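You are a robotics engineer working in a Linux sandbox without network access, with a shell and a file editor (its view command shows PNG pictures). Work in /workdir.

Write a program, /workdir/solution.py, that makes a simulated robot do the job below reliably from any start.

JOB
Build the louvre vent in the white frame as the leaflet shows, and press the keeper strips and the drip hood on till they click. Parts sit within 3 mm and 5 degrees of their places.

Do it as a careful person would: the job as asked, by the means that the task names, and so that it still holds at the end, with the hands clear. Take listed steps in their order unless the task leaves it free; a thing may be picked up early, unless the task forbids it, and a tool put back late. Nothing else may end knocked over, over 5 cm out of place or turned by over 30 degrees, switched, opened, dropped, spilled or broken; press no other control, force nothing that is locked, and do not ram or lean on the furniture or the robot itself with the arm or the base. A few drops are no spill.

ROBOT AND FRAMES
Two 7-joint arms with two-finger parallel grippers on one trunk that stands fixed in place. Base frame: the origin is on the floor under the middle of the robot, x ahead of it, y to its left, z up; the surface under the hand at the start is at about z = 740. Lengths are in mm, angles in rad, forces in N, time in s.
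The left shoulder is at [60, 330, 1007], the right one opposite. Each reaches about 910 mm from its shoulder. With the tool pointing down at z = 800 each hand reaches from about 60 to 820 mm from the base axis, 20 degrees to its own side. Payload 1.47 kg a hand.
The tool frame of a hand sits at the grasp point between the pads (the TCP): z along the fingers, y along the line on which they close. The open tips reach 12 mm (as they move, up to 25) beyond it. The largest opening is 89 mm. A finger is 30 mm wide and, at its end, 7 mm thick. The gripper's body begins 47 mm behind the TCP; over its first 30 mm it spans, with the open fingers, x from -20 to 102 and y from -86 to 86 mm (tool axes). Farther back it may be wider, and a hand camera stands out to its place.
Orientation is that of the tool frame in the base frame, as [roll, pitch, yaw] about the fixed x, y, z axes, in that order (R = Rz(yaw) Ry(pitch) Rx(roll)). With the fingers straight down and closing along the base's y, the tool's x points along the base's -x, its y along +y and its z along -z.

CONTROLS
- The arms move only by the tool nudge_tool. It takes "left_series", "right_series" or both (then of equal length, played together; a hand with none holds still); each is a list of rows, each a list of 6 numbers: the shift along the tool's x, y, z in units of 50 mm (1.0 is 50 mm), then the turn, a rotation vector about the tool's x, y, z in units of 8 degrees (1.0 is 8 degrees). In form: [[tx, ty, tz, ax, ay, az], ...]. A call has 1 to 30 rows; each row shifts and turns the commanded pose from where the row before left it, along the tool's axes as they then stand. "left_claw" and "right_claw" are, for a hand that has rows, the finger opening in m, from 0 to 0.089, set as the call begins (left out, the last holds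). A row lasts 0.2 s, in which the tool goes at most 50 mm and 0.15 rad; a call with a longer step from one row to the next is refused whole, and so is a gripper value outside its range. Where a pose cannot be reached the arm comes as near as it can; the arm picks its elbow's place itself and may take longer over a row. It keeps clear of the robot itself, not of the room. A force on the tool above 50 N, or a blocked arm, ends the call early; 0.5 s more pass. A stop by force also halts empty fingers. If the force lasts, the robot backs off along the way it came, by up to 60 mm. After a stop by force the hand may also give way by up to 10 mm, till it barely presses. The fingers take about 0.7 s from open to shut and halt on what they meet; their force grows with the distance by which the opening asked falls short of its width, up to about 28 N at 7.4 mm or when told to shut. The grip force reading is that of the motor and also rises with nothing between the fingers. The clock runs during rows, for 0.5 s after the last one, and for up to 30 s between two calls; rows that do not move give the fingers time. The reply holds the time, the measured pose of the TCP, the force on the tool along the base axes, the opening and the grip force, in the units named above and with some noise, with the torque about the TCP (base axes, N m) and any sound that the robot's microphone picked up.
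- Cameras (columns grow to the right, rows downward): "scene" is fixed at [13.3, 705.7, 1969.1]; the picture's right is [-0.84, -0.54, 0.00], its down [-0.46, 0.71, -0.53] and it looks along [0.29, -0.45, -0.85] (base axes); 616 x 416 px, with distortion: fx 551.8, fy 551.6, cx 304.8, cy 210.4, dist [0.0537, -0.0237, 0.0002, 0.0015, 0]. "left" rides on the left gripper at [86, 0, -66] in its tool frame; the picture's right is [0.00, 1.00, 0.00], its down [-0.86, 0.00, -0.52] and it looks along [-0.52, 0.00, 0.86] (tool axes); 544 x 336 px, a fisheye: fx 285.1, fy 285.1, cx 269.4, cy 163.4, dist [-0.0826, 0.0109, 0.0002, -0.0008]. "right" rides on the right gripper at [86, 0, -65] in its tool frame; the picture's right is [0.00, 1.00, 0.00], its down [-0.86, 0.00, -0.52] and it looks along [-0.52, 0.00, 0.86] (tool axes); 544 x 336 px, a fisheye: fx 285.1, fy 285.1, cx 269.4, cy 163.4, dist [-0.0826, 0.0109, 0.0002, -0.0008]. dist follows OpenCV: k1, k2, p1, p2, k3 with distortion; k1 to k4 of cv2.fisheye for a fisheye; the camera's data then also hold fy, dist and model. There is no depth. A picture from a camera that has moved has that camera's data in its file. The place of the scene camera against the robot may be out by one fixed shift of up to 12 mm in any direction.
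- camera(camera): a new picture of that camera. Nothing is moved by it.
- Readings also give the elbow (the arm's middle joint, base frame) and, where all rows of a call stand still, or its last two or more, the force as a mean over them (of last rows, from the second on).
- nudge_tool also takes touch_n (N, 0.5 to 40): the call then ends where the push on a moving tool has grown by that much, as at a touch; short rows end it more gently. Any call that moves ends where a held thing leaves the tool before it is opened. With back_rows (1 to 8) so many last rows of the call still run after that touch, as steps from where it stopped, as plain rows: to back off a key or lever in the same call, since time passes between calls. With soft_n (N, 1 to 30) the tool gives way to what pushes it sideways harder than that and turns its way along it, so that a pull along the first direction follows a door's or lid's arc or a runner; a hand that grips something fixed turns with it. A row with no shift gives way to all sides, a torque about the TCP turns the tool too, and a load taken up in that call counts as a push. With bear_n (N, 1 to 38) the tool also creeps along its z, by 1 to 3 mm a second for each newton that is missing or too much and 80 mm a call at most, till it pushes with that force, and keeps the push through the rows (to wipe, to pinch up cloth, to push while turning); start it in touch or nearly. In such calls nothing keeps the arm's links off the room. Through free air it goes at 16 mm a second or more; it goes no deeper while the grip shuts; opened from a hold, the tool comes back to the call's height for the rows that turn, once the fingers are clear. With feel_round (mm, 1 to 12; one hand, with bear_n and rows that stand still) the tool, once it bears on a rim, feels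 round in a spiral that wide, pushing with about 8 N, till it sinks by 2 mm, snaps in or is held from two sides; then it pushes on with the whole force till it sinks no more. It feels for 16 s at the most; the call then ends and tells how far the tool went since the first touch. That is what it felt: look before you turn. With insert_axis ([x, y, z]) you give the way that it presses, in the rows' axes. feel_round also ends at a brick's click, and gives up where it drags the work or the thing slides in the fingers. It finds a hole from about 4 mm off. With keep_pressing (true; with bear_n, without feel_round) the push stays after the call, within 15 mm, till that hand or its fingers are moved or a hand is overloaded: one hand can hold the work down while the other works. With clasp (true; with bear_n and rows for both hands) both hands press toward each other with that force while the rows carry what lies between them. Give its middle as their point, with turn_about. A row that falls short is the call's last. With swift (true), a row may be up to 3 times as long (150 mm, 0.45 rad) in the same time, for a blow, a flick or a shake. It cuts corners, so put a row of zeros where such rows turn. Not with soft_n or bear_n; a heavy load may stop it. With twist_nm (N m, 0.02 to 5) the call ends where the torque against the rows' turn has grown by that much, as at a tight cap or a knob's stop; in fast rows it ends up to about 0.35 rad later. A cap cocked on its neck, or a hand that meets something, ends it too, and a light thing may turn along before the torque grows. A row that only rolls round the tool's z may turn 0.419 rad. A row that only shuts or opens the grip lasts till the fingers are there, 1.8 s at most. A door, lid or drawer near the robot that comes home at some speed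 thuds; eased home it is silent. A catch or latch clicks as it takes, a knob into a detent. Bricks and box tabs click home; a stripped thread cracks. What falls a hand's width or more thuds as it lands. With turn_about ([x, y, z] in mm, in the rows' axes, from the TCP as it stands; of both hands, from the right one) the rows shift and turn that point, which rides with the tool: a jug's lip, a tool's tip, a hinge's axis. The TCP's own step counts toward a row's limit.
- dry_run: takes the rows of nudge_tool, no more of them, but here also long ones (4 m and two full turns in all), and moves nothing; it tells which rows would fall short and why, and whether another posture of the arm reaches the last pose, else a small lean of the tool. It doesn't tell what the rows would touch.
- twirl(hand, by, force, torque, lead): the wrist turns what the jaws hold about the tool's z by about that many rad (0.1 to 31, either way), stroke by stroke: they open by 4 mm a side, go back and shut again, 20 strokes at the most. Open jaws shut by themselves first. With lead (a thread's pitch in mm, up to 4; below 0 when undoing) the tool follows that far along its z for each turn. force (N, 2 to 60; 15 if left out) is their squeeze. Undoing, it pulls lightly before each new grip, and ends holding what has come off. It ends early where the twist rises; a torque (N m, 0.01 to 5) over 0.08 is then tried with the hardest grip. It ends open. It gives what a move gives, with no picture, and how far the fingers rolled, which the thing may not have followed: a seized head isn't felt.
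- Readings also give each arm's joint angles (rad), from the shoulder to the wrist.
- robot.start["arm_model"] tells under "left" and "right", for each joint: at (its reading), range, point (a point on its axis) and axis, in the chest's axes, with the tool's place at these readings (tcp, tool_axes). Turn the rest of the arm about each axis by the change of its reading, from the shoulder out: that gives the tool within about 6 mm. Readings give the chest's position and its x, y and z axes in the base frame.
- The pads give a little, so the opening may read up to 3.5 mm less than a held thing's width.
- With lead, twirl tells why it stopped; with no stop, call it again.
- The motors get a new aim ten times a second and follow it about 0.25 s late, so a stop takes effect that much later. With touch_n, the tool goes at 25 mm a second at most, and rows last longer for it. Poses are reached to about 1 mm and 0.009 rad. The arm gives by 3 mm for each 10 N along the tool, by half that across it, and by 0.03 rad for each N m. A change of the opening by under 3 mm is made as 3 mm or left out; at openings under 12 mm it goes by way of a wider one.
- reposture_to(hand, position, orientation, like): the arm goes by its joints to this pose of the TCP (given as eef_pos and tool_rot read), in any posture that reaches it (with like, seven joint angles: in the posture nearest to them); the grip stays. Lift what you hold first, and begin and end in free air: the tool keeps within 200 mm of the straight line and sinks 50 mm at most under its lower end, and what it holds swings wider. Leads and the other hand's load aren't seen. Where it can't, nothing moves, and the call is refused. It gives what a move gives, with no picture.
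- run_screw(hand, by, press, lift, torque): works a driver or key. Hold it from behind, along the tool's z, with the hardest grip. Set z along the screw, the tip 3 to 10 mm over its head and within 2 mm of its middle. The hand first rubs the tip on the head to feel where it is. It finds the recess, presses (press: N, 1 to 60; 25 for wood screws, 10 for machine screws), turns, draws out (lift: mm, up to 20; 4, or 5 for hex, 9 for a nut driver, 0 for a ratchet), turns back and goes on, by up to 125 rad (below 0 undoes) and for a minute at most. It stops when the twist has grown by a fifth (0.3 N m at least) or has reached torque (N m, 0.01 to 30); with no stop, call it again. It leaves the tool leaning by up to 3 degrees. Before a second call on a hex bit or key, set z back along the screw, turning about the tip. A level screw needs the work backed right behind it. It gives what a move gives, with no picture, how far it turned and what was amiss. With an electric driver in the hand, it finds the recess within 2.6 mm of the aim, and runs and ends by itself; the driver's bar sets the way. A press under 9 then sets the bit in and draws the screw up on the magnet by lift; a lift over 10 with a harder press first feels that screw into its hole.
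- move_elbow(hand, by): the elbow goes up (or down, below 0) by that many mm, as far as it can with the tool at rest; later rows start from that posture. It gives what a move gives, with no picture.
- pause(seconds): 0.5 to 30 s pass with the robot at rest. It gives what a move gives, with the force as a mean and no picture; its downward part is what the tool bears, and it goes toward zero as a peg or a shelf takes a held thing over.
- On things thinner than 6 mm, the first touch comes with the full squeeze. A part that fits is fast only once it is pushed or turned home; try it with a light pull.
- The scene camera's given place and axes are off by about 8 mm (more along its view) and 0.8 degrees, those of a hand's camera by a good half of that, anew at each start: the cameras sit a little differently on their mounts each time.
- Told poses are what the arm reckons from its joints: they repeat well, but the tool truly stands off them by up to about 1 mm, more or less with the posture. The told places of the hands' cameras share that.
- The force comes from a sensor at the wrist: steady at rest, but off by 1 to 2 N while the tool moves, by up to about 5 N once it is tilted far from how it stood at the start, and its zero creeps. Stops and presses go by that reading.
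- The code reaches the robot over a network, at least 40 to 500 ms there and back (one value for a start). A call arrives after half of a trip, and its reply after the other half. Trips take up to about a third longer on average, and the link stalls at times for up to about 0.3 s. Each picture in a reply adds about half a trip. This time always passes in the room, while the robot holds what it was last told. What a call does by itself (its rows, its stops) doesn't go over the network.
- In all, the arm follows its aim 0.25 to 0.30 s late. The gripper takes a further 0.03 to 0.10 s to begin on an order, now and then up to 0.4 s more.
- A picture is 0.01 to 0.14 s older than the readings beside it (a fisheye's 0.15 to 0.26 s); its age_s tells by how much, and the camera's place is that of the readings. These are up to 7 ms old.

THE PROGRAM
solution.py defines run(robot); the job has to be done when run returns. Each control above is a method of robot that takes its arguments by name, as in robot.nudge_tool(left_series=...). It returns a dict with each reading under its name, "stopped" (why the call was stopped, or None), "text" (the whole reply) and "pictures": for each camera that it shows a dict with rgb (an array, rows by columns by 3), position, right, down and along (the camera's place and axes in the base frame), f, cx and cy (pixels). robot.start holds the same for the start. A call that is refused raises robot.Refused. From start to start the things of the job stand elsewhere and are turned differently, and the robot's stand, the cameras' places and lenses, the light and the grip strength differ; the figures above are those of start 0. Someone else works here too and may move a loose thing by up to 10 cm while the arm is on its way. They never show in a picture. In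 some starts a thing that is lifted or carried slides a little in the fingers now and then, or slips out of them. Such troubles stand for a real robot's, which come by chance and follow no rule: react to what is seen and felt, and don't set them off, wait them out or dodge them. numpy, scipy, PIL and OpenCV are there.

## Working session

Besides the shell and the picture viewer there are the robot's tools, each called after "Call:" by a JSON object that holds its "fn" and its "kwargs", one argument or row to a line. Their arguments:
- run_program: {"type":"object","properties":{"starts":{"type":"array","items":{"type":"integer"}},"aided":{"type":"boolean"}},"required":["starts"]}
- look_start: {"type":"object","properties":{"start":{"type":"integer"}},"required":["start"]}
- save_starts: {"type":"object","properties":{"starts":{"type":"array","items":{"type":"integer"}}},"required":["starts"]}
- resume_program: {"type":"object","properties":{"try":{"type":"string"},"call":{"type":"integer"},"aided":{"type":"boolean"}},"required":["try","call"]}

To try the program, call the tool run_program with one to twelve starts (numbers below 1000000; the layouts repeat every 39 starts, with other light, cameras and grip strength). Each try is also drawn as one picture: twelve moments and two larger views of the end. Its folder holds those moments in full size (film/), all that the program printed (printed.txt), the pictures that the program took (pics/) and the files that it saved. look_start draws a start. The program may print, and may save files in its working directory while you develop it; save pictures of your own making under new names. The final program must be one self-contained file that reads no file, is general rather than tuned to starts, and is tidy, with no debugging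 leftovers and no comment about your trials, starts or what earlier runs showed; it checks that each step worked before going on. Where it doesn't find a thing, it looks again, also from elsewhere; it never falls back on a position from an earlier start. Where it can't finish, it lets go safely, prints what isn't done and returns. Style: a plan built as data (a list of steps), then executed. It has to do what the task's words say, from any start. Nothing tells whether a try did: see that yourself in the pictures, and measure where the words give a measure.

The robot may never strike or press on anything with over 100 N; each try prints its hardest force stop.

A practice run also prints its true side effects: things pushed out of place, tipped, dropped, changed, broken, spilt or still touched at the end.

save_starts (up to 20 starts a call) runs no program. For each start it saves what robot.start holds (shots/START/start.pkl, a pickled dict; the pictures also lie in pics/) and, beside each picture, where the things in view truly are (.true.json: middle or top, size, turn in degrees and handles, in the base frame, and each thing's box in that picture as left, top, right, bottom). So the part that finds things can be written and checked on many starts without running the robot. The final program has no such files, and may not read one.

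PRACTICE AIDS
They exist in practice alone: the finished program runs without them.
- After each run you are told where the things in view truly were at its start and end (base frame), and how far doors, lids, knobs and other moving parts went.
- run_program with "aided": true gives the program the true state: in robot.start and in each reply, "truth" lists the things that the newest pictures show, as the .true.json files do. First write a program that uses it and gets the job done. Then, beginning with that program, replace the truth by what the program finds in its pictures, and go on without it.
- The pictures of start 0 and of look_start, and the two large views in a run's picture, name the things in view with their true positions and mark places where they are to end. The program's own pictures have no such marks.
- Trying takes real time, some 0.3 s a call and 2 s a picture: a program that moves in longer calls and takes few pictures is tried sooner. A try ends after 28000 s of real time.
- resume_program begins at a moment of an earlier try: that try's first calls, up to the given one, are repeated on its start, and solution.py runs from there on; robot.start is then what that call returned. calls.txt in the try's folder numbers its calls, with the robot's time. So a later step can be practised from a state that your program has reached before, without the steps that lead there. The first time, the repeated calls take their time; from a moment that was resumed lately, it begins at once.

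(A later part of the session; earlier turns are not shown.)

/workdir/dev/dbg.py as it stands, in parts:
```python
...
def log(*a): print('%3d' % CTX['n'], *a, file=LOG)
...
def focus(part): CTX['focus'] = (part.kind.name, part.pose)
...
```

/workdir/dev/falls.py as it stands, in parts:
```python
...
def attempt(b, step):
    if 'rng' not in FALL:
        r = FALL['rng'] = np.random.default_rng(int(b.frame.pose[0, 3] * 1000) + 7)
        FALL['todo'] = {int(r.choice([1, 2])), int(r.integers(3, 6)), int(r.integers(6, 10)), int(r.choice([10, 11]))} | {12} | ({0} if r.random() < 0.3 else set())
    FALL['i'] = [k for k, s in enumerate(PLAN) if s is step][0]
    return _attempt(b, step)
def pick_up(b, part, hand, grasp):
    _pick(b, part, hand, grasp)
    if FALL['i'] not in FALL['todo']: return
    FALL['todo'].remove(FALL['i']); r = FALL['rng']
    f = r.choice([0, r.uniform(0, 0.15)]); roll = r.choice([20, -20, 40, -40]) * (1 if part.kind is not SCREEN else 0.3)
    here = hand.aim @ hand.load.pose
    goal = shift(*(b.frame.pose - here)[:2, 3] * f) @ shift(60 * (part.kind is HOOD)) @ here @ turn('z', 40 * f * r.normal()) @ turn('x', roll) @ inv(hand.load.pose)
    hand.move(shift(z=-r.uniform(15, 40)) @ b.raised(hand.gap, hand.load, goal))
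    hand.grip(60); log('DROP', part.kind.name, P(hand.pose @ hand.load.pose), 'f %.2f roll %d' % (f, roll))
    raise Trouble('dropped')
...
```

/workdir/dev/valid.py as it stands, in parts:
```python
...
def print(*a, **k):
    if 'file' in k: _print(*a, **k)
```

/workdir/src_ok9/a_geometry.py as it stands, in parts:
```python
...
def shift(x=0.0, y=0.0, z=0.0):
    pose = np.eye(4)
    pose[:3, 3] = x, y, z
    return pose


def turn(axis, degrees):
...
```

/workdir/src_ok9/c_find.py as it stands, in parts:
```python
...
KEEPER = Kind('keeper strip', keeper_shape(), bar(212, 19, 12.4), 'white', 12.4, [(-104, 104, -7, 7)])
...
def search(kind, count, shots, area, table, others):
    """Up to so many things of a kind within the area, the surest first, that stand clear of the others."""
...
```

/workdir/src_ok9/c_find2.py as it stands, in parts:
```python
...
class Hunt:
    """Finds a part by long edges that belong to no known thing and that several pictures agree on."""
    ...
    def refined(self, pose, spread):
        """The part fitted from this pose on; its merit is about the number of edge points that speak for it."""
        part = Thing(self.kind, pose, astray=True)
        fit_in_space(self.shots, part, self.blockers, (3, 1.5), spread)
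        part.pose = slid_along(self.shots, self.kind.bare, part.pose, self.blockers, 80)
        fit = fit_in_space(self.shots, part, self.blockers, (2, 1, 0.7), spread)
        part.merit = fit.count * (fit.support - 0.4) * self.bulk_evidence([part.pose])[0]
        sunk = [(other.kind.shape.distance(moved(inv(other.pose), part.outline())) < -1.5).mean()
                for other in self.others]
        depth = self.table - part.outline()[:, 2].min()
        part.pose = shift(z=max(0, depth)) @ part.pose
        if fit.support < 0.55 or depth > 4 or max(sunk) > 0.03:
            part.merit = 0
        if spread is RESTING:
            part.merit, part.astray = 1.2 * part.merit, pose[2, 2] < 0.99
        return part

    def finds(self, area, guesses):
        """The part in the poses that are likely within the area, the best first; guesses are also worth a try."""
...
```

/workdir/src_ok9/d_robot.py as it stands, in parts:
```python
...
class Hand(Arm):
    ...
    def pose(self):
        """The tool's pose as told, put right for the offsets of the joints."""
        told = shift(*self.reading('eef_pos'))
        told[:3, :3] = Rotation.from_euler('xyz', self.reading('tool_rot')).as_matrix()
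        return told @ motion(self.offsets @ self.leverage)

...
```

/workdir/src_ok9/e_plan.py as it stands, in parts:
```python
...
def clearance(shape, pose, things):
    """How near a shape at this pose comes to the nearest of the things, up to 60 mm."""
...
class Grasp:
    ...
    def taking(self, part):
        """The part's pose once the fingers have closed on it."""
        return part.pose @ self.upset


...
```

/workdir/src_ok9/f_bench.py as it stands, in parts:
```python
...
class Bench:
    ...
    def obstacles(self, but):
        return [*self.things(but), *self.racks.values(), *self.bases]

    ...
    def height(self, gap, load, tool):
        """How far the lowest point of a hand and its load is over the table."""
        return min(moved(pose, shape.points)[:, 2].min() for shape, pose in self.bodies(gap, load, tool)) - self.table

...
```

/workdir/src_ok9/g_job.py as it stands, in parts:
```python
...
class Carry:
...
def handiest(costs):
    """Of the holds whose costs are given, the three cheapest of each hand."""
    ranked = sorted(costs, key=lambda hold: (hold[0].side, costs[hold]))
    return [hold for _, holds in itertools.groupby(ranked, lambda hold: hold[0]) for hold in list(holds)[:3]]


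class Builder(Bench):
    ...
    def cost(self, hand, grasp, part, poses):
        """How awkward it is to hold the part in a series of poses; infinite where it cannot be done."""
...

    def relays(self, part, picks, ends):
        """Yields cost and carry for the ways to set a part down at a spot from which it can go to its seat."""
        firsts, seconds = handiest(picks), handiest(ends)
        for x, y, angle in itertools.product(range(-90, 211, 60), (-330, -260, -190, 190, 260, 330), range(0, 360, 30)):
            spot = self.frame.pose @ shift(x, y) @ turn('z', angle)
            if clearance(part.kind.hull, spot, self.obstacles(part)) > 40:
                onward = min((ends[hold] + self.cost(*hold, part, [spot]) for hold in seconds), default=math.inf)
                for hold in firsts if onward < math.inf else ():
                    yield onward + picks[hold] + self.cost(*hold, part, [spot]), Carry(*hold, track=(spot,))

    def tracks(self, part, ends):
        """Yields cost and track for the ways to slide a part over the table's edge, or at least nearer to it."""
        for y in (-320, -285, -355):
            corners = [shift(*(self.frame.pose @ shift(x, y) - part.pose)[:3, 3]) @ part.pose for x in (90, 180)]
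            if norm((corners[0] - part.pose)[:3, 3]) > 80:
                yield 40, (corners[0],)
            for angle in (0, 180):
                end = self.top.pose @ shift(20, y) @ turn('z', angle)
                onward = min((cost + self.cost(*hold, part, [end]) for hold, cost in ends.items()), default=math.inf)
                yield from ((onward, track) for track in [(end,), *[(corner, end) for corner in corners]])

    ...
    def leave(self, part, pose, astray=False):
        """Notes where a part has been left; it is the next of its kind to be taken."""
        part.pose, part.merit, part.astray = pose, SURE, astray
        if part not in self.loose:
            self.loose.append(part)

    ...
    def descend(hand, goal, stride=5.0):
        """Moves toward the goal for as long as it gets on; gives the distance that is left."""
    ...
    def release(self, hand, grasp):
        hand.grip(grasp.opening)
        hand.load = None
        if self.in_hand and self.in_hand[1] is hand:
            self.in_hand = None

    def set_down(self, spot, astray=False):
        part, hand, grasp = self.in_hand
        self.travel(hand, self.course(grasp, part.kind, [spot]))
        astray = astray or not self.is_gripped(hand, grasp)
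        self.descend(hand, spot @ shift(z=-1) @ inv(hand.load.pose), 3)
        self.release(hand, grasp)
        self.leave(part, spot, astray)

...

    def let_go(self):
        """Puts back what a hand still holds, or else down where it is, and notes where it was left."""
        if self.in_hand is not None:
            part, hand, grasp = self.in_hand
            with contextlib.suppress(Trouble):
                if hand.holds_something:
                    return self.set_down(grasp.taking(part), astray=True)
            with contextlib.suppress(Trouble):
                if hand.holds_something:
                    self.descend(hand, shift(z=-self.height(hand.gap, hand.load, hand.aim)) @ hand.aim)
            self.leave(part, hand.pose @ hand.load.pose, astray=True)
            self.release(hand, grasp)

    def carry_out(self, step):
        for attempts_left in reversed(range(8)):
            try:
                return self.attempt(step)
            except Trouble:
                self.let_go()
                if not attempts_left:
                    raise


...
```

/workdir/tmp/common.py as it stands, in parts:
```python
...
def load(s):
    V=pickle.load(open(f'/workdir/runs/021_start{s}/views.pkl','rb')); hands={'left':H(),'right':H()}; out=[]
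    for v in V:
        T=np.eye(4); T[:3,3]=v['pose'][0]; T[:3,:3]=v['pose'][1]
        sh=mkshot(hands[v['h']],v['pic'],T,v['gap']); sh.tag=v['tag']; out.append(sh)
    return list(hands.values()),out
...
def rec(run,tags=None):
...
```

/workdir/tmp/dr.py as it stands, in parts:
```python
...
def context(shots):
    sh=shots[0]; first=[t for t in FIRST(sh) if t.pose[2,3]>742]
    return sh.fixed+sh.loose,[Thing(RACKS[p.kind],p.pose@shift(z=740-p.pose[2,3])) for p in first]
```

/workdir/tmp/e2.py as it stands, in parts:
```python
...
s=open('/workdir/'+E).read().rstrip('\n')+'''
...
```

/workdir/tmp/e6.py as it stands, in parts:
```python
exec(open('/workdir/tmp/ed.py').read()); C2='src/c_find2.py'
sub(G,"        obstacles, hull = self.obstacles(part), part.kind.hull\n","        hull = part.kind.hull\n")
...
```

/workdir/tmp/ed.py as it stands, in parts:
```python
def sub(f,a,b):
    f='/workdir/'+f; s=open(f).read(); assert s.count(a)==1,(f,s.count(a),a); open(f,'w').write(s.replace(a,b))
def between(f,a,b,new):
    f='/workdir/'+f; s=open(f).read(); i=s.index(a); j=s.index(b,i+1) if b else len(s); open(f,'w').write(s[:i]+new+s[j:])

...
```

```bash
cd /workdir; export OMP_NUM_THREADS=1 OPENBLAS_NUM_THREADS=1; cat > tmp/k5.py <<'E'
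os_env=__import__('os').environ; os_env['PARTS']='[a-g]_'
exec(open('tmp/dr.py').read())
import re,glob
cases=[]
for f in sorted(glob.glob('runs/04[89]_*/log.txt')+glob.glob('runs/05*/log.txt')):
    for l in open(f):
        m=re.match(r'\s*(\d+)\s+find_again True keeper strip \[(.*?)\] tilt (\d+).*true \[(.*?)\] tilt (\d+)',l)
        if m and int(m[5]) in (0,90,180): cases.append((f.split('/')[1],int(m[1]),eval(m[4]),int(m[5])))
out=[]
for r,n,c,tilt in cases[int(sys.argv[1])::2]:
    S=rec(r,['find_again','look_over']); first=[x for x in S if x.tag=='look_over'][0].loose; FIRST=lambda sh:first
    shots=[s for s in S if s.tag=='find_again' and s.n<=n][-5:]; focus=shots[0].focus
    loose=[t for t in shots[0].loose if not np.allclose(t.pose,focus.pose)]
    others=shots[0].fixed+loose; table=others[0].pose[2,3]
    h=Hunt(KEEPER,shots,table,others,context(shots)[1])
    area=np.array([c[0]-150,c[0]+150,c[1]-150,c[1]+150])
    fs=h.finds(area,search(KEEPER,1,shots,area,table,others)[:2])
    best={}
    for p in fs:
        k=round(math.degrees(math.acos(np.clip(p.pose[2,2],-1,1)))/90)*90
        if k==90: k=90 if p.pose[0,2]+0.5*p.pose[1,2]>0 else 270
        best.setdefault(k,p)
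    print(r,n,'true',tilt,' '.join('%d:%.0f'%(k,p.merit) for k,p in sorted(best.items())),flush=True)
    out.append((r,n,c,tilt,{k:p.pose for k,p in best.items()}))
pickle.dump(out,open('tmp/k5_%s.pkl'%sys.argv[1],'wb'))
E
(python3 tmp/k5.py 0 > tmp/o1 2>&1 &); python3 tmp/k5.py 1 > tmp/o2 2>&1; sleep 12; cat tmp/o1 tmp/o2 | sort -k4,4n
```

```text
048_start21 634 true 0 0:414 180:395 270:217
048_start22 619 true 0 0:446 180:377
049_start29 642 true 0 0:457 180:303
049_start30 626 true 0 0:426 180:265
049_start6 657 true 0 0:481
050_start1 672 true 0 0:442 90:308 180:546 270:134
050_start1 700 true 0 0:468 90:230 180:538 270:141
050_start2 608 true 0 0:381
050_start2 671 true 0 0:453
050_start4 565 true 0 0:470 180:361
050_start8 697 true 0 0:357 270:177
053_start1 625 true 0 0:397 90:314 180:476 270:139
053_start32 694 true 0 0:515 180:272
053_start5 597 true 0 0:432
053_start8 801 true 0 0:423 180:294
048_start26 773 true 90 90:394 180:210 270:447
049_start9 709 true 90 0:89 90:411 180:230 270:439
050_start18 675 true 90 0:145 90:294 270:508
050_start2 704 true 90 90:426 270:366
053_start22 545 true 90 0:99 90:423 270:464
048_start3 583 true 180 0:424 90:316 180:769 270:267
049_start24 543 true 180 0:398 90:342 180:735 270:274
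049_start7 619 true 180 
050_start1 849 true 180 0:153 180:233
050_start8 669 true 180 0:387 90:332 180:743
053_start1 776 true 180 0:147 90:57 180:223
053_start22 688 true 180 0:136 180:246
053_start26 612 true 180 0:415 90:401 180:824 270:184
053_start29 737 true 180 0:502 90:479 180:886 270:245
053_start3 597 true 180 0:430 90:307 180:803 270:311
053_start7 605 true 180 0:484 90:342 180:924 270:350
053_start8 864 true 180 0:392 90:336 180:733
```

```bash
cd /workdir; cat > tmp/e7.py <<'E'
exec(open('/workdir/tmp/ed.py').read())
C2='/workdir/src/c_find2.py'
sub(C2,'''        sunk = [(other''','''        if self.kind is KEEPER and part.pose[2, 2] < -0.9:
            part.merit *= 0.72  # the inner edges of its flanges are easily seen where there are none
        sunk = [(other''')
between(G,'    def relays(','    def tracks(','''    def spots(self, part):
        """Yields free places beside the frame at which the part can stand."""
        for x, y, angle in itertools.product(range(-90, 211, 60), (-330, -260, -190, 190, 260, 330), range(0, 360, 30)):
            spot = self.frame.pose @ shift(x, y) @ turn('z', angle)
            if clearance(part.kind.hull, spot, self.obstacles(part)) > 40:
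                yield spot

    def relays(self, part, picks, ends):
        """Yields cost and carry for the ways to set a part down at a spot from which it can go to its seat."""
        firsts, seconds = handiest(picks), handiest(ends)
        for spot in self.spots(part):
            onward = min((ends[hold] + self.cost(*hold, part, [spot]) for hold in seconds), default=math.inf)
            for hold in firsts if onward < math.inf else ():
                yield onward + picks[hold] + self.cost(*hold, part, [spot]), Carry(*hold, track=(spot,))

''')
between(G,'    def let_go(','    def carry_out(','''    def put_back(self):
        """Sets the part in hand down where it came from or, if that is out of this hand's reach, at a free spot."""
        part, hand, grasp = self.in_hand
        spots = [grasp.taking(part)]
        if self.cost(hand, grasp, part, spots) == math.inf:
            spots += self.spots(part)
        self.set_down(min(spots, key=lambda spot: self.cost(hand, grasp, part, [spot])), astray=True)

    def let_go(self):
        """Puts back what a hand still holds, or else down where it is, and notes where it was left."""
        if self.in_hand is not None:
            part, hand, grasp = self.in_hand
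            with contextlib.suppress(Trouble):
                if hand.holds_something:
                    return self.put_back()
            with contextlib.suppress(Trouble):
                if hand.holds_something:
                    self.descend(hand, shift(z=-self.height(hand.gap, hand.load, hand.aim)) @ hand.aim)
            self.leave(part, hand.pose @ hand.load.pose, astray=True)
            self.release(hand, grasp)

''')
E
python3 tmp/e7.py; awk 'length>120 {print FILENAME": "FNR": "length}' src/*.py; f(){ grep -v "other posture" runs/$1/log.txt | awk -v a=$2 -v b=$3 '$1>=a && $1<=b' | grep -v " at \[\|bear\|search\|hunt\|route" | sed -E 's/ +/ /g' | cut -c1-200; echo; }; f 053_start29 440 660; f 053_start8 975 1087; f 053_start26 715 800
```

```text
443 picked gap 2.8 grip 24.8
445 DROP slat (610.8 204.0 806.3|89.8) f 0.00 roll -40
445 TROUBLE in attempt dropped
446 == slide slat 6 into its slots t 791.6
464 find_again True slat [641.1 207.2 741.5] tilt 90 pitch 0 astray True merit 2.00 true [643.0, 207.0, 741.0] tilt 90
464 plan (660.1 207.4 741.5|-89.5) left grasp(84 27 19|lean -15 75|yaw 15) w38 HANDOVER grasp(0 0 43|lean 0 -0|yaw -0) 4.3s
473 picked gap 37.5 grip 27.2
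482 TROUBLE in sight_load the slat is not as expected in the fingers
487 == slide slat 6 into its slots t 874.6
504 confirm keeper strip True [0.45 0.04 0. 0. ] sup [0.86 0.86 0.86 0.51 0.47 0.86 0.86] 0.84 862
504 find_again True slat [640.6 207.3 743.8] tilt 85 pitch 0 astray True merit 2.00 true [642.0, 208.0, 741.0] tilt 90
504 plan (621.6 207.3 742.2|89.9) left grasp(-84 27 19|lean 15 75|yaw -15) w38 HANDOVER grasp(0 0 43|lean 0 -0|yaw -0) 3.6s
511 TROUBLE in close_on the left hand does not get hold of the slat
511 == slide slat 6 into its slots t 914.7
529 confirm keeper strip True [-0.12 -0.41 0. -0. ] sup [0.85 0.85 0.85 0.58 0.85 0.85 0.85] 0.86 817
529 find_again True slat [660.5 207.9 751.1] tilt 62 pitch -0 astray True merit 2.00 true [660.0, 209.0, 741.0] tilt 90
529 plan (644.0 205.0 742.2|-79.8) left grasp(55 -13 26|lean 0 -62|yaw 0) w35 HANDOVER grasp(-23 0 46|lean -15 -0|yaw 180) 3.5s
536 TROUBLE in close_on the left hand does not get hold of the slat
536 == slide slat 6 into its slots t 961.3
554 confirm keeper strip True [ 0.02 -0.15 0. -0. ] sup [0.9 0.9 0.9 0.74 0.49 0.9 0.9 ] 0.89 760
554 find_again True slat [661.2 208.1 743.6] tilt 88 pitch 1 astray True merit 2.00 true [660.0, 209.0, 741.0] tilt 90
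554 plan (642.5 204.7 742.9|100.4) left grasp(0 0 24|lean -0 -0|yaw 180) w0 (639.3 328.1 742.0|-79.6) > (648.8 275.9 742.0|-79.6) 8.6s
560 stroke 0 N short -11.2 [68.96 -2.62 18.9 ]
578 confirm keeper strip True [ 0.06 0.22 0. -0. ] sup [0.96 0.96 0.96 0.56 0.41 0.96 0.96] 0.93 820
578 confirm keeper strip True [ 0.31 0.38 0. -0. ] sup [0.86 0.86 0.86 0.63 0.44 0.86 0.86] 0.85 701
578 find_again True slat [667.7 157.4 741.5] tilt 90 pitch -0 astray True merit 2.00 true [669.0, 158.0, 741.0] tilt 90
578 plan (649.0 154.0 741.5|100.4) left grasp(-55 24 19|lean -0 90|yaw -180) w38 HANDOVER grasp(0 0 43|lean 0 -0|yaw -0) 4.1s
587 picked gap 37.5 grip 26.2
588 heard: thud F [-1.4 -0.1 -2.3]
588 STOP stopped (left hand): the held thing left the tool; the commanded pose is now the measured one
588 TROUBLE in swing_to the left hand was stopped: stopped (left hand): the held thing left the tool; the commanded pose is now the measured one
589 == slide slat 6 into its slots t 1065.5
605 confirm keeper strip True [ 0.15 -5.28 0. -0.13] sup [0.87 0.5 0.87 0.5 0.87 0.87 0.41] 0.55 750
605 confirm keeper strip True [-0.8 -0.41 0. -0. ] sup [0.9 0.9 0.9 0.6 0.9 0.9 0.9] 0.90 642
620 confirm keeper strip True [-0.46 -0.22 0. -0. ] sup [0.8 0.8 0.8 0.5 0.8 0.8 0.8] 0.80 751
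635 confirm keeper strip True [0.56 0. 0. 0. ] sup [0.9 0.9 0.9 0.43 0.35 0.9 0.9 ] 0.89 443
635 confirm keeper strip True [ 0.51 -0.14 0. -0. ] sup [0.94 0.94 0.94 0.67 0.34 0.94 0.94] 0.91 677
635 find_again True slat [658.4 136.7 750. ] tilt 86 pitch -5 astray True merit 2.00 true [658.0, 138.0, 748.0] tilt 90
635 plan (677.3 134.8 748.8|84.6) left grasp(-55 -17 19|lean -0 -90|yaw 180) w38 HANDOVER grasp(0 0 43|lean 0 -0|yaw -0) 4.7s
643 picked gap 37.5 grip 28.0
651 sight_load [ 0.79 1.04 0.11 -0.44 -0.21 -0.53] sup [0.31 0.7 ] true [473.0, -3.0, 1009.0] tilt 97 slat [ 473.2 -3. 1008.8] tilt 82 pitch 62
655 both hold: F [-0.6 -0.8 0.8] [ 1. 1.1 -0.8] M [ 0.03 0.01 -0.18] [-0.21 0.01 0.21] gaps 3.7 37.5
657 handed over gap 2.8 load [ 0. -0. -0.69 0. 0.01 0. ]

979 picked gap 24.8 grip 28.3
981 DROP drip hood (451.5 -375.2 847.0|-179.5) f 0.00 roll -40
981 TROUBLE in attempt dropped
982 == press the drip hood onto the far wall t 1854.6
999 find_again True drip hood [ 402.6 -367.2 744.2] tilt 140 pitch 0 astray True merit 2.00 true [403.0, -368.0, 744.0] tilt 139
999 plan (401.3 -362.6 749.8|-164.7) right grasp(0 -14 -8|lean -0 -40|yaw 180) w27 HANDOVER grasp(-54 0 10|lean 0 -0|yaw -0) 7.5s
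1008 picked gap 27.1 grip 28.1
1009 TROUBLE in hand_over the part has slipped in the fingers
1014 == press the drip hood onto the far wall t 1927.7
1031 find_again True drip hood [ 399.3 -361.5 744.2] tilt 140 pitch -0 astray True merit 2.00 true [400.0, -362.0, 744.0] tilt 139
1031 plan (398.1 -356.9 749.8|-165.0) right grasp(0 -14 -8|lean -0 -40|yaw 180) w27 HANDOVER grasp(-54 0 10|lean 0 -0|yaw -0) 7.3s
1040 picked gap 27.1 grip 27.7
1050 sight_load [-0.74 -0.9 0.02 0.1 -0.01 -0.05] sup [0.38 0.78] true [444.0, 4.0, 961.0] tilt 99 drip hood [444. 3.5 962. ] tilt 99 pitch -80
1054 both hold: F [-1.7 -0.2 -1.2] [-0.1 -0.9 -1.3] M [ 0.08 -0.01 -0.13] [-0.02 0.02 0.16] gaps 27.1 24.8
1056 handed over gap 24.8 load [-0.62 0. -0.35 0. 0.05 0. ]
1061 measure load [-0.63 0.69 -7.03 2.85 4.93 -0.19] sup [0.87 0.88 0.88] gap 24.8
1067 lead_in -> None [0.34 1.07 3.69] F [-1.6 0.7 2.6]
1078 heard: snap F [-7.8 4.2 25.5]
1080 stroke 38 N short 1.2 [ 0. -7.5 14.7]
1085 stroke 0 N short 0.9 [ 0. -7.5 14.7]
1087 end: cpu 270 wall 1246

717 lead_in -> -169.9731224177767 [1.04 0.73 1.73] F [0.9 0.3 1.7]
719 TROUBLE in build_in the keeper strip does not go in
719 TROUBLE in swing_to the right hand finds no free way
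722 == press a keeper strip onto the right comb t 1327.2
771 find_again True keeper strip [ 468. -151. 805.3] tilt 17 pitch 1 astray True merit 2.00 true [468.0, -150.0, 805.0] tilt 16
771 plan (468.1 -152.8 799.4|-0.4) right grasp(2 -0 31|lean 15 -0|yaw -0) w19 lean 0 3.1s
779 picked gap 19.2 grip 27.5
788 heard: snap F [-3.8 -1.5 13.4]
789 lead_in -> None [ 0.09 -0.35 -0.19] F [ 0.5 0.3 -0.4]
797 stroke 0 N short 0.3 [ 0. 0. 12.4]
797 == press the drip hood onto the far wall t 1452.3
797 plan (723.9 -384.5 739.8|-14.4) right grasp(0 0 26|lean 0 -0|yaw -0) w25 (286.5 -420.1 739.8|-0.1) 5.7s
Traceback (most recent call last):
  File "/workdir/tmp/e7.py", line 3, in <module>
    sub(C2,'''        sunk = [(other''','''        if self.kind is KEEPER and part.pose[2, 2] < -0.9:
    ~~~^^^^^^^^^^^^^^^^^^^^^^^^^^^^^^^^^^^^^^^^^^^^^^^^^^^^^^^^^^^^^^^^^^^^^^^^^^^^^^^^^^^^^^^^^^^^^^
  File "<string>", line 2, in sub
FileNotFoundError: [Errno 2] No such file or directory: '/workdir//workdir/src/c_find2.py'
```

```bash
cd /workdir; sed -i "s#C2='/workdir/src/c_find2.py'#C2='src/c_find2.py'#" tmp/e7.py; python3 tmp/e7.py; awk 'length>120 {print FILENAME": "FNR": "length}' src/*.py; grep -n "def put_back\|def spots\|0.72  #" src/*.py; sed -i "s/int(b.frame.pose\[0, 3\] \* 1000) + 7/int(b.frame.pose[0, 3] * 1000) + 11/; s/f = r.choice(\[0, r.uniform(0, 0.15)\])/f = r.choice([0, r.uniform(0, 0.3), r.uniform(0.2, 0.6)])/" dev/falls.py; ./mk.sh dbg falls
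```

```text
src/c_find2.py:140:            part.merit *= 0.72  # the inner edges of its flanges are easily seen where there are none
src/g_job.py:81:    def spots(self, part):
src/g_job.py:504:    def put_back(self):
2022 solution.py
```

Call:
{"fn": "run_program", "kwargs": {
  "starts": [0,2,4,6,9,15,18,21,30,38],
  "aided": true
}}

```text
start 0: the program ran to its end; ended at 1778 s after 883 calls; force stops 0; side effects: none; picture: runs/054_start0/film.png
truly, at the start (base frame, mm): insect screen middle [409.0, -259.0, 748.0], turned 4.0 degrees; black slat comb middle [431.0, -26.0, 767.0], turned -90.0 degrees; black slat comb middle [431.0, -78.0, 767.0], turned -90.0 degrees; louvre slat middle [331.0, 405.0, 764.0], turned -90.0 degrees; louvre slat middle [361.0, 405.0, 764.0], turned -90.0 degrees; louvre slat middle [391.0, 405.0, 764.0], turned -90.0 degrees; louvre slat middle [421.0, 405.0, 764.0], turned -90.0 degrees; louvre slat middle [451.0, 405.0, 764.0], turned -90.0 degrees; louvre slat middle [481.0, 405.0, 764.0], turned -90.0 degrees; louvre slat middle [511.0, 405.0, 764.0], turned -90.0 degrees; white keeper strip middle [583.0, 412.0, 746.0], turned 2.0 degrees; white keeper strip middle [633.0, 219.0, 746.0], turned 0.0 degrees; drip hood middle [711.0, -124.0, 747.0], turned -152.0 degrees; leaflet middle [782.0, 250.0, 873.0], turned -83.0 degrees; label middle [479.0, 665.0, 815.0], turned -90.0 degrees; label feeder middle [517.0, 665.0, 777.0], turned -90.0 degrees
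truly, at the end (base frame, mm): insect screen middle [467.0, 136.0, 761.0], turned -90.0 degrees; black slat comb middle [466.0, 224.0, 776.0], turned -90.0 degrees; black slat comb middle [465.0, 46.0, 776.0], turned -90.0 degrees; louvre slat middle [469.0, 135.0, 779.0], turned 90.0 degrees; louvre slat middle [550.0, 135.0, 779.0], turned -90.0 degrees; louvre slat middle [523.0, 134.0, 779.0], turned 90.0 degrees; louvre slat middle [496.0, 135.0, 779.0], turned -90.0 degrees; louvre slat middle [415.0, 134.0, 779.0], turned -90.0 degrees; louvre slat middle [442.0, 135.0, 779.0], turned -90.0 degrees; louvre slat middle [388.0, 134.0, 779.0], turned -90.0 degrees; white keeper strip middle [465.0, 46.0, 803.0], turned -90.0 degrees; white keeper strip middle [466.0, 224.0, 803.0], turned -90.0 degrees; drip hood middle [582.0, 135.0, 796.0], turned -90.0 degrees; label middle [479.0, 665.0, 815.0], turned -90.0 degrees; label feeder middle [517.0, 665.0, 777.0], turned -90.0 degrees; mailer right inner wall middle [421.0, 797.0, 741.0], turned to 0.0 degrees (shut 90.0, open 0.0)
truly, parts that move: mailer right inner wall turns from 90 (shut) to 0 (open) degrees: 0 at the start, 0 to 0 on the way, 0 at the end
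The louvre vent is built.

start 2: the program ran to its end; ended at 1570 s after 817 calls; force stops 0; side effects: none; picture: runs/054_start2/film.png
truly, at the start (base frame, mm): insect screen middle [458.0, -440.0, 748.0], turned -162.0 degrees; black slat comb middle [481.0, -226.0, 767.0], turned -90.0 degrees; black slat comb middle [360.0, -28.0, 763.0], turned -2.0 degrees; louvre slat middle [381.0, 205.0, 764.0], turned -90.0 degrees; louvre slat middle [411.0, 205.0, 764.0], turned -90.0 degrees; louvre slat middle [441.0, 205.0, 764.0], turned -90.0 degrees; louvre slat middle [471.0, 205.0, 764.0], turned -90.0 degrees; louvre slat middle [501.0, 205.0, 764.0], turned -90.0 degrees; louvre slat middle [531.0, 205.0, 764.0], turned -90.0 degrees; louvre slat middle [561.0, 205.0, 764.0], turned -90.0 degrees; white keeper strip middle [602.0, 220.0, 746.0], turned -2.0 degrees; white keeper strip middle [666.0, 262.0, 746.0], turned -10.0 degrees; drip hood middle [747.0, -405.0, 747.0], turned -26.0 degrees; label middle [529.0, 465.0, 815.0], turned -90.0 degrees; mailer right inner wall middle [471.0, 597.0, 741.0], turned to 0.0 degrees (shut 90.0, open 0.0); mailer right front ear middle [387.0, 670.0, 741.0], turned to -0.0 degrees (shut 90.0, open 0.0)
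truly, at the end (base frame, mm): insect screen middle [516.0, -65.0, 761.0], turned -90.0 degrees; black slat comb middle [517.0, 23.0, 776.0], turned -90.0 degrees; black slat comb middle [516.0, -154.0, 776.0], turned -90.0 degrees; louvre slat middle [465.0, -65.0, 779.0], turned -90.0 degrees; louvre slat middle [573.0, -65.0, 779.0], turned -90.0 degrees; louvre slat middle [519.0, -65.0, 779.0], turned 90.0 degrees; louvre slat middle [600.0, -65.0, 779.0], turned -90.0 degrees; louvre slat middle [492.0, -66.0, 779.0], turned 90.0 degrees; louvre slat middle [546.0, -65.0, 779.0], turned 90.0 degrees; louvre slat middle [438.0, -66.0, 779.0], turned -90.0 degrees; white keeper strip middle [516.0, -154.0, 803.0], turned 90.0 degrees; white keeper strip middle [517.0, 23.0, 803.0], turned -90.0 degrees; drip hood middle [632.0, -65.0, 796.0], turned -90.0 degrees; label middle [529.0, 465.0, 815.0], turned -90.0 degrees; mailer right front ear middle [387.0, 670.0, 741.0], turned to -0.0 degrees (shut 90.0, open 0.0); mailer right inner wall middle [471.0, 597.0, 741.0], turned to 0.0 degrees (shut 90.0, open 0.0)
truly, parts that move: mailer right inner wall turns from 90 (shut) to 0 (open) degrees: 0 at the start, 0 to 0 on the way, 0 at the end; mailer right front ear turns from 90 (shut) to 0 (open) degrees: -0 at the start, -0 to -0 on the way, -0 at the end
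The louvre vent is built.

start 4: the program ran to its end; ended at 1775 s after 868 calls; force stops 0; side effects: none; picture: runs/054_start4/film.png
truly, at the start (base frame, mm): insect screen middle [453.0, -289.0, 748.0], turned -91.0 degrees; black slat comb middle [481.0, -126.0, 767.0], turned -90.0 degrees; black slat comb middle [344.0, 114.0, 763.0], turned -179.0 degrees; louvre slat middle [381.0, 305.0, 764.0], turned -90.0 degrees; louvre slat middle [411.0, 305.0, 764.0], turned -90.0 degrees; louvre slat middle [441.0, 305.0, 764.0], turned -90.0 degrees; louvre slat middle [471.0, 305.0, 764.0], turned -90.0 degrees; louvre slat middle [501.0, 305.0, 764.0], turned -90.0 degrees; louvre slat middle [531.0, 305.0, 764.0], turned -90.0 degrees; louvre slat middle [561.0, 305.0, 764.0], turned -90.0 degrees; white keeper strip middle [615.0, 315.0, 746.0], turned 4.0 degrees; white keeper strip middle [821.0, 305.0, 746.0], turned -144.0 degrees; drip hood middle [645.0, -194.0, 747.0], turned -91.0 degrees; label middle [529.0, 565.0, 815.0], turned -90.0 degrees; label feeder middle [567.0, 565.0, 777.0], turned -90.0 degrees; leaflet middle [843.0, -69.0, 873.0], turned -91.0 degrees
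truly, at the end (base frame, mm): insect screen middle [517.0, 36.0, 761.0], turned 90.0 degrees; black slat comb middle [516.0, -54.0, 776.0], turned -90.0 degrees; black slat comb middle [517.0, 123.0, 776.0], turned -90.0 degrees; louvre slat middle [519.0, 35.0, 779.0], turned 90.0 degrees; louvre slat middle [600.0, 35.0, 779.0], turned -90.0 degrees; louvre slat middle [573.0, 35.0, 779.0], turned 90.0 degrees; louvre slat middle [546.0, 35.0, 779.0], turned -90.0 degrees; louvre slat middle [465.0, 34.0, 779.0], turned 90.0 degrees; louvre slat middle [492.0, 35.0, 779.0], turned -90.0 degrees; louvre slat middle [438.0, 34.0, 779.0], turned -90.0 degrees; white keeper strip middle [516.0, -54.0, 803.0], turned 90.0 degrees; white keeper strip middle [517.0, 123.0, 803.0], turned -90.0 degrees; drip hood middle [632.0, 35.0, 796.0], turned -90.0 degrees; label middle [529.0, 565.0, 815.0], turned -90.0 degrees; mailer right inner wall middle [471.0, 697.0, 741.0], turned to 0.0 degrees (shut 90.0, open 0.0); label feeder middle [567.0, 565.0, 777.0], turned -90.0 degrees
truly, parts that move: mailer right inner wall turns from 90 (shut) to 0 (open) degrees: 0 at the start, 0 to 0 on the way, 0 at the end
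The louvre vent is built.

start 6: the program ran to its end; ended at 1625 s after 798 calls; force stops 0; side effects: none; picture: runs/054_start6/film.png
truly, at the start (base frame, mm): insect screen middle [439.0, -287.0, 748.0], turned 32.0 degrees; black slat comb middle [526.0, -51.0, 763.0], turned 93.0 degrees; black slat comb middle [481.0, -128.0, 767.0], turned -90.0 degrees; louvre slat middle [381.0, 355.0, 764.0], turned -90.0 degrees; louvre slat middle [411.0, 355.0, 764.0], turned -90.0 degrees; louvre slat middle [441.0, 355.0, 764.0], turned -90.0 degrees; louvre slat middle [471.0, 355.0, 764.0], turned -90.0 degrees; louvre slat middle [501.0, 355.0, 764.0], turned -90.0 degrees; louvre slat middle [531.0, 355.0, 764.0], turned -90.0 degrees; louvre slat middle [561.0, 355.0, 764.0], turned -90.0 degrees; white keeper strip middle [614.0, 413.0, 746.0], turned 4.0 degrees; white keeper strip middle [767.0, 414.0, 746.0], turned -165.0 degrees; drip hood middle [714.0, -279.0, 747.0], turned 141.0 degrees; leaflet middle [841.0, 23.0, 873.0], turned -104.0 degrees
truly, at the end (base frame, mm): insect screen middle [517.0, 85.0, 761.0], turned -90.0 degrees; black slat comb middle [517.0, -3.0, 776.0], turned -90.0 degrees; black slat comb middle [516.0, 174.0, 776.0], turned -90.0 degrees; louvre slat middle [438.0, 84.0, 779.0], turned 90.0 degrees; louvre slat middle [519.0, 86.0, 779.0], turned -90.0 degrees; louvre slat middle [600.0, 85.0, 779.0], turned -90.0 degrees; louvre slat middle [546.0, 86.0, 779.0], turned 90.0 degrees; louvre slat middle [573.0, 85.0, 779.0], turned 90.0 degrees; louvre slat middle [492.0, 86.0, 779.0], turned 90.0 degrees; louvre slat middle [465.0, 84.0, 779.0], turned 90.0 degrees; white keeper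 strip middle [517.0, -3.0, 803.0], turned -90.0 degrees; white keeper strip middle [516.0, 174.0, 803.0], turned 90.0 degrees; drip hood middle [632.0, 85.0, 796.0], turned -90.0 degrees; label middle [529.0, 615.0, 815.0], turned -90.0 degrees; label feeder middle [567.0, 615.0, 777.0], turned -90.0 degrees; mailer right inner wall middle [471.0, 747.0, 741.0], turned to 0.0 degrees (shut 90.0, open 0.0)
truly, parts that move: mailer right inner wall turns from 90 (shut) to 0 (open) degrees: 0 at the start, 0 to 0 on the way, 0 at the end; mailer right outer wall turns from 90 (shut) to 0 (open) degrees: 0 at the start, 0 to 0 on the way, 0 at the end; mailer right back ear turns from 90 (shut) to 0 (open) degrees: 0 at the start, 0 to 0 on the way, 0 at the end
The louvre vent is built.

start 9: the program ran to its end; ended at 1441 s after 794 calls; force stops 0; side effects: none; picture: runs/054_start9/film.png
truly, at the start (base frame, mm): insect screen middle [487.0, -405.0, 748.0], turned -148.0 degrees; black slat comb middle [706.0, 92.0, 763.0], turned -177.0 degrees; black slat comb middle [481.0, -228.0, 767.0], turned -90.0 degrees; louvre slat middle [381.0, 255.0, 764.0], turned -90.0 degrees; louvre slat middle [411.0, 255.0, 764.0], turned -90.0 degrees; louvre slat middle [441.0, 255.0, 764.0], turned -90.0 degrees; louvre slat middle [471.0, 255.0, 764.0], turned -90.0 degrees; louvre slat middle [501.0, 255.0, 764.0], turned -90.0 degrees; louvre slat middle [531.0, 255.0, 764.0], turned -90.0 degrees; louvre slat middle [561.0, 255.0, 764.0], turned -90.0 degrees; white keeper strip middle [610.0, 272.0, 746.0], turned -6.0 degrees; white keeper strip middle [666.0, 329.0, 746.0], turned -179.0 degrees; drip hood middle [804.0, -321.0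, 747.0], turned -141.0 degrees; label middle [529.0, 515.0, 815.0], turned -90.0 degrees
truly, at the end (base frame, mm): insect screen middle [516.0, -16.0, 761.0], turned 90.0 degrees; black slat comb middle [516.0, 73.0, 776.0], turned -90.0 degrees; black slat comb middle [516.0, -104.0, 776.0], turned -90.0 degrees; louvre slat middle [519.0, -16.0, 779.0], turned 90.0 degrees; louvre slat middle [600.0, -15.0, 779.0], turned -90.0 degrees; louvre slat middle [546.0, -15.0, 779.0], turned 90.0 degrees; louvre slat middle [573.0, -16.0, 779.0], turned 90.0 degrees; louvre slat middle [492.0, -15.0, 779.0], turned 90.0 degrees; louvre slat middle [438.0, -16.0, 779.0], turned -90.0 degrees; louvre slat middle [465.0, -15.0, 779.0], turned -90.0 degrees; white keeper strip middle [516.0, -104.0, 803.0], turned -90.0 degrees; white keeper strip middle [516.0, 73.0, 803.0], turned -90.0 degrees; drip hood middle [632.0, -15.0, 796.0], turned -90.0 degrees; label middle [529.0, 515.0, 815.0], turned -90.0 degrees; mailer right front ear middle [387.0, 720.0, 741.0], turned to -0.0 degrees (shut 90.0, open 0.0); mailer right inner wall middle [471.0, 647.0, 741.0], turned to 0.0 degrees (shut 90.0, open 0.0)
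truly, parts that move: mailer right front ear turns from 90 (shut) to 0 (open) degrees: -0 at the start, -0 to -0 on the way, -0 at the end; mailer right inner wall turns from 90 (shut) to 0 (open) degrees: 0 at the start, 0 to 0 on the way, 0 at the end; mailer right wall top turns from 90 (shut) to 0 (open) degrees: 0 at the start, 0 to 0 on the way, 0 at the end
The louvre vent is built.

start 15: the program ran to its end; ended at 1640 s after 866 calls; force stops 0; side effects: none; picture: runs/054_start15/film.png
truly, at the start (base frame, mm): insect screen middle [484.0, -300.0, 748.0], turned 55.0 degrees; black slat comb middle [481.0, -76.0, 767.0], turned -90.0 degrees; black slat comb middle [714.0, -83.0, 763.0], turned -92.0 degrees; louvre slat middle [381.0, 355.0, 764.0], turned -90.0 degrees; louvre slat middle [411.0, 355.0, 764.0], turned -90.0 degrees; louvre slat middle [441.0, 355.0, 764.0], turned -90.0 degrees; louvre slat middle [471.0, 355.0, 764.0], turned -90.0 degrees; louvre slat middle [501.0, 355.0, 764.0], turned -90.0 degrees; louvre slat middle [531.0, 355.0, 764.0], turned -90.0 degrees; louvre slat middle [561.0, 355.0, 764.0], turned -90.0 degrees; white keeper strip middle [643.0, 384.0, 746.0], turned 12.0 degrees; white keeper strip middle [710.0, 178.0, 746.0], turned 176.0 degrees; drip hood middle [864.0, -186.0, 747.0], turned 159.0 degrees
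truly, at the end (base frame, mm): insect screen middle [516.0, 85.0, 761.0], turned 90.0 degrees; black slat comb middle [516.0, 173.0, 776.0], turned -90.0 degrees; black slat comb middle [516.0, -4.0, 776.0], turned -90.0 degrees; louvre slat middle [438.0, 84.0, 779.0], turned -90.0 degrees; louvre slat middle [546.0, 85.0, 779.0], turned -90.0 degrees; louvre slat middle [600.0, 85.0, 779.0], turned -90.0 degrees; louvre slat middle [519.0, 84.0, 779.0], turned 90.0 degrees; louvre slat middle [492.0, 85.0, 779.0], turned -90.0 degrees; louvre slat middle [573.0, 84.0, 779.0], turned 90.0 degrees; louvre slat middle [465.0, 86.0, 779.0], turned -90.0 degrees; white keeper strip middle [516.0, 173.0, 803.0], turned -90.0 degrees; white keeper strip middle [516.0, -4.0, 803.0], turned 90.0 degrees; drip hood middle [632.0, 85.0, 796.0], turned -90.0 degrees; label middle [529.0, 615.0, 815.0], turned -90.0 degrees; label feeder middle [567.0, 615.0, 777.0], turned -90.0 degrees; mailer right inner wall middle [471.0, 747.0, 741.0], turned to 0.0 degrees (shut 90.0, open 0.0)
truly, parts that move: mailer right inner wall turns from 90 (shut) to 0 (open) degrees: 0 at the start, 0 to 0 on the way, 0 at the end
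The louvre vent is built.

start 18: the program ran to its end; ended at 2200 s after 1011 calls; force stops 0; side effects: none; picture: runs/054_start18/film.png
truly, at the start (base frame, mm): insect screen middle [480.0, -329.0, 748.0], turned -179.0 degrees; black slat comb middle [639.0, -242.0, 763.0], turned 172.0 degrees; black slat comb middle [760.0, -132.0, 763.0], turned 6.0 degrees; louvre slat middle [431.0, 305.0, 764.0], turned -90.0 degrees; louvre slat middle [461.0, 305.0, 764.0], turned -90.0 degrees; louvre slat middle [491.0, 305.0, 764.0], turned -90.0 degrees; louvre slat middle [521.0, 305.0, 764.0], turned -90.0 degrees; louvre slat middle [551.0, 305.0, 764.0], turned -90.0 degrees; louvre slat middle [581.0, 305.0, 764.0], turned -90.0 degrees; louvre slat middle [611.0, 305.0, 764.0], turned -90.0 degrees; white keeper strip middle [802.0, 321.0, 746.0], turned -102.0 degrees; white keeper strip middle [753.0, 145.0, 746.0], turned -12.0 degrees; drip hood middle [706.0, -262.0, 747.0], turned -86.0 degrees; label middle [579.0, 565.0, 815.0], turned -90.0 degrees; label feeder middle [617.0, 565.0, 777.0], turned -90.0 degrees
truly, at the end (base frame, mm): insect screen middle [566.0, 35.0, 761.0], turned -90.0 degrees; black slat comb middle [567.0, 124.0, 776.0], turned -90.0 degrees; black slat comb middle [566.0, -54.0, 776.0], turned -90.0 degrees; louvre slat middle [516.0, 34.0, 779.0], turned 90.0 degrees; louvre slat middle [597.0, 35.0, 779.0], turned -90.0 degrees; louvre slat middle [651.0, 34.0, 779.0], turned -90.0 degrees; louvre slat middle [624.0, 34.0, 779.0], turned -90.0 degrees; louvre slat middle [543.0, 35.0, 779.0], turned -90.0 degrees; louvre slat middle [570.0, 35.0, 779.0], turned 90.0 degrees; louvre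 slat middle [489.0, 36.0, 779.0], turned 90.0 degrees; white keeper strip middle [567.0, 124.0, 803.0], turned -90.0 degrees; white keeper strip middle [566.0, -54.0, 803.0], turned 90.0 degrees; drip hood middle [682.0, 35.0, 796.0], turned -90.0 degrees; label middle [579.0, 565.0, 815.0], turned -90.0 degrees; mailer right front ear middle [437.0, 770.0, 741.0], turned to -0.0 degrees (shut 90.0, open 0.0); label feeder middle [617.0, 565.0, 777.0], turned -90.0 degrees
truly, parts that move: mailer right front ear turns from 90 (shut) to 0 (open) degrees: -0 at the start, -0 to -0 on the way, -0 at the end; mailer right inner wall turns from 90 (shut) to 0 (open) degrees: 0 at the start, 0 to 0 on the way, 0 at the end; mailer right wall top turns from 90 (shut) to 0 (open) degrees: 0 at the start, 0 to 0 on the way, 0 at the end; mailer right outer wall turns from 90 (shut) to 0 (open) degrees: 0 at the start, 0 to 0 on the way, 0 at the end
The louvre vent is built.

start 21: the program ran to its end; ended at 1861 s after 938 calls; force stops 0; side effects: none; picture: runs/054_start21/film.png
truly, at the start (base frame, mm): insect screen middle [479.0, -376.0, 748.0], turned -92.0 degrees; black slat comb middle [431.0, -126.0, 767.0], turned -90.0 degrees; black slat comb middle [431.0, -178.0, 767.0], turned -90.0 degrees; louvre slat middle [331.0, 305.0, 764.0], turned -90.0 degrees; louvre slat middle [361.0, 305.0, 764.0], turned -90.0 degrees; louvre slat middle [391.0, 305.0, 764.0], turned -90.0 degrees; louvre slat middle [421.0, 305.0, 764.0], turned -90.0 degrees; louvre slat middle [451.0, 305.0, 764.0], turned -90.0 degrees; louvre slat middle [481.0, 305.0, 764.0], turned -90.0 degrees; louvre slat middle [511.0, 305.0, 764.0], turned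 -90.0 degrees; white keeper strip middle [558.0, 332.0, 746.0], turned -179.0 degrees; white keeper strip middle [712.0, 367.0, 746.0], turned -114.0 degrees; drip hood middle [658.0, -301.0, 747.0], turned -70.0 degrees; label middle [479.0, 565.0, 815.0], turned -90.0 degrees; leaflet middle [811.0, 53.0, 873.0], turned -102.0 degrees
truly, at the end (base frame, mm): insect screen middle [467.0, 36.0, 761.0], turned -90.0 degrees; black slat comb middle [467.0, -53.0, 776.0], turned -90.0 degrees; black slat comb middle [467.0, 123.0, 776.0], turned -90.0 degrees; louvre slat middle [389.0, 35.0, 779.0], turned 90.0 degrees; louvre slat middle [551.0, 35.0, 779.0], turned -90.0 degrees; louvre slat middle [443.0, 34.0, 779.0], turned -90.0 degrees; louvre slat middle [524.0, 34.0, 779.0], turned 90.0 degrees; louvre slat middle [470.0, 35.0, 779.0], turned 90.0 degrees; louvre slat middle [497.0, 34.0, 779.0], turned -90.0 degrees; louvre slat middle [416.0, 35.0, 779.0], turned -90.0 degrees; white keeper strip middle [467.0, 123.0, 803.0], turned 90.0 degrees; white keeper strip middle [467.0, -53.0, 803.0], turned 90.0 degrees; drip hood middle [457.0, -101.0, 746.0], turned 0.0 degrees; label middle [479.0, 565.0, 815.0], turned -90.0 degrees; label feeder middle [517.0, 565.0, 777.0], turned -90.0 degrees; mailer right inner wall middle [421.0, 697.0, 741.0], turned to 0.0 degrees (shut 90.0, open 0.0)
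truly, parts that move: mailer right inner wall turns from 90 (shut) to 0 (open) degrees: 0 at the start, 0 to 0 on the way, 0 at the end; mailer right front ear turns from 90 (shut) to 0 (open) degrees: -0 at the start, -0 to -0 on the way, -0 at the end
Stopped: no drip hood is to be found within reach. Not done: press the drip hood onto the far wall

start 30: the program ran to its end; ended at 657 s after 298 calls; force stops 0; side effects: none; picture: runs/054_start30/film.png
truly, at the start (base frame, mm): insect screen middle [556.0, -429.0, 748.0], turned 137.0 degrees; black slat comb middle [769.0, -168.0, 763.0], turned -6.0 degrees; black slat comb middle [581.0, -278.0, 767.0], turned -90.0 degrees; louvre slat middle [481.0, 205.0, 764.0], turned -90.0 degrees; louvre slat middle [511.0, 205.0, 764.0], turned -90.0 degrees; louvre slat middle [541.0, 205.0, 764.0], turned -90.0 degrees; louvre slat middle [571.0, 205.0, 764.0], turned -90.0 degrees; louvre slat middle [601.0, 205.0, 764.0], turned -90.0 degrees; louvre slat middle [631.0, 205.0, 764.0], turned -90.0 degrees; louvre slat middle [661.0, 205.0, 764.0], turned -90.0 degrees; white keeper strip middle [716.0, 261.0, 746.0], turned 4.0 degrees; white keeper strip middle [785.0, 207.0, 746.0], turned -2.0 degrees; drip hood middle [747.0, -384.0, 747.0], turned 109.0 degrees; mailer right front ear middle [487.0, 670.0, 741.0], turned to -0.0 degrees (shut 90.0, open 0.0); label middle [629.0, 465.0, 815.0], turned -90.0 degrees; mailer right inner wall middle [571.0, 597.0, 741.0], turned to 0.0 degrees (shut 90.0, open 0.0)
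truly, at the end (base frame, mm): insect screen middle [617.0, -65.0, 761.0], turned 90.0 degrees; black slat comb middle [777.0, -163.0, 746.0], turned 1.0 degrees; black slat comb middle [616.0, 23.0, 777.0], turned -90.0 degrees; louvre slat middle [481.0, 205.0, 764.0], turned -90.0 degrees; louvre slat middle [511.0, 205.0, 764.0], turned -90.0 degrees; louvre slat middle [541.0, 205.0, 764.0], turned -90.0 degrees; louvre slat middle [571.0, 205.0, 764.0], turned -90.0 degrees; louvre slat middle [601.0, 205.0, 764.0], turned -90.0 degrees; louvre slat middle [631.0, 205.0, 764.0], turned -90.0 degrees; louvre slat middle [661.0, 205.0, 764.0], turned -90.0 degrees; white keeper strip middle [716.0, 261.0, 746.0], turned 4.0 degrees; white keeper strip middle [785.0, 207.0, 746.0], turned -2.0 degrees; drip hood middle [747.0, -384.0, 747.0], turned 109.0 degrees; mailer right front ear middle [487.0, 670.0, 741.0], turned to -0.0 degrees (shut 90.0, open 0.0); label middle [629.0, 465.0, 815.0], turned -90.0 degrees; mailer right inner wall middle [571.0, 597.0, 741.0], turned to 0.0 degrees (shut 90.0, open 0.0)
truly, parts that move: mailer right front ear turns from 90 (shut) to 0 (open) degrees: -0 at the start, -0 to -0 on the way, -0 at the end; mailer right inner wall turns from 90 (shut) to 0 (open) degrees: 0 at the start, 0 to 0 on the way, 0 at the end
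Stopped: no comb is to be found within reach. Not done: stand a comb along the right wall; slide slat 1 into its slots; slide slat 2 into its slots; slide slat 3 into its slots; slide slat 4 into its slots; slide slat 5 into its slots; slide slat 6 into its slots; start the last slat in its slots by the near wall and let it slide home; press a keeper strip onto the left comb; press a keeper strip onto the right comb; press the drip hood onto the far wall

start 38: the program ran to its end; ended at 1545 s after 815 calls; force stops 0; side effects: none; picture: runs/054_start38/film.png
truly, at the start (base frame, mm): insect screen middle [590.0, -326.0, 748.0], turned -175.0 degrees; black slat comb middle [631.0, -126.0, 767.0], turned -90.0 degrees; black slat comb middle [631.0, -178.0, 767.0], turned -90.0 degrees; louvre slat middle [531.0, 305.0, 764.0], turned -90.0 degrees; louvre slat middle [561.0, 305.0, 764.0], turned -90.0 degrees; louvre slat middle [591.0, 305.0, 764.0], turned -90.0 degrees; louvre slat middle [621.0, 305.0, 764.0], turned -90.0 degrees; louvre slat middle [651.0, 305.0, 764.0], turned -90.0 degrees; louvre slat middle [681.0, 305.0, 764.0], turned -90.0 degrees; louvre slat middle [711.0, 305.0, 764.0], turned -90.0 degrees; white keeper strip middle [766.0, 370.0, 746.0], turned -171.0 degrees; white keeper strip middle [891.0, 238.0, 746.0], turned 17.0 degrees; drip hood middle [738.0, -293.0, 747.0], turned 92.0 degrees; mailer right front ear middle [537.0, 770.0, 741.0], turned to -0.0 degrees (shut 90.0, open 0.0)
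truly, at the end (base frame, mm): insect screen middle [666.0, 36.0, 761.0], turned 90.0 degrees; black slat comb middle [667.0, 123.0, 776.0], turned -90.0 degrees; black slat comb middle [667.0, -54.0, 776.0], turned -90.0 degrees; louvre slat middle [643.0, 34.0, 779.0], turned 90.0 degrees; louvre slat middle [751.0, 35.0, 779.0], turned -90.0 degrees; louvre slat middle [724.0, 35.0, 779.0], turned 90.0 degrees; louvre slat middle [697.0, 35.0, 779.0], turned 90.0 degrees; louvre slat middle [670.0, 35.0, 779.0], turned 90.0 degrees; louvre slat middle [616.0, 34.0, 779.0], turned -90.0 degrees; louvre slat middle [589.0, 35.0, 779.0], turned -90.0 degrees; white keeper strip middle [667.0, -54.0, 803.0], turned -90.0 degrees; white keeper strip middle [667.0, 123.0, 803.0], turned 90.0 degrees; drip hood middle [782.0, 35.0, 796.0], turned -90.0 degrees
truly, parts that move: mailer right front ear turns from 90 (shut) to 0 (open) degrees: -0 at the start, -0 to -0 on the way, -0 at the end; mailer right inner wall turns from 90 (shut) to 0 (open) degrees: 0 at the start, 0 to 0 on the way, 0 at the end
The louvre vent is built.
```

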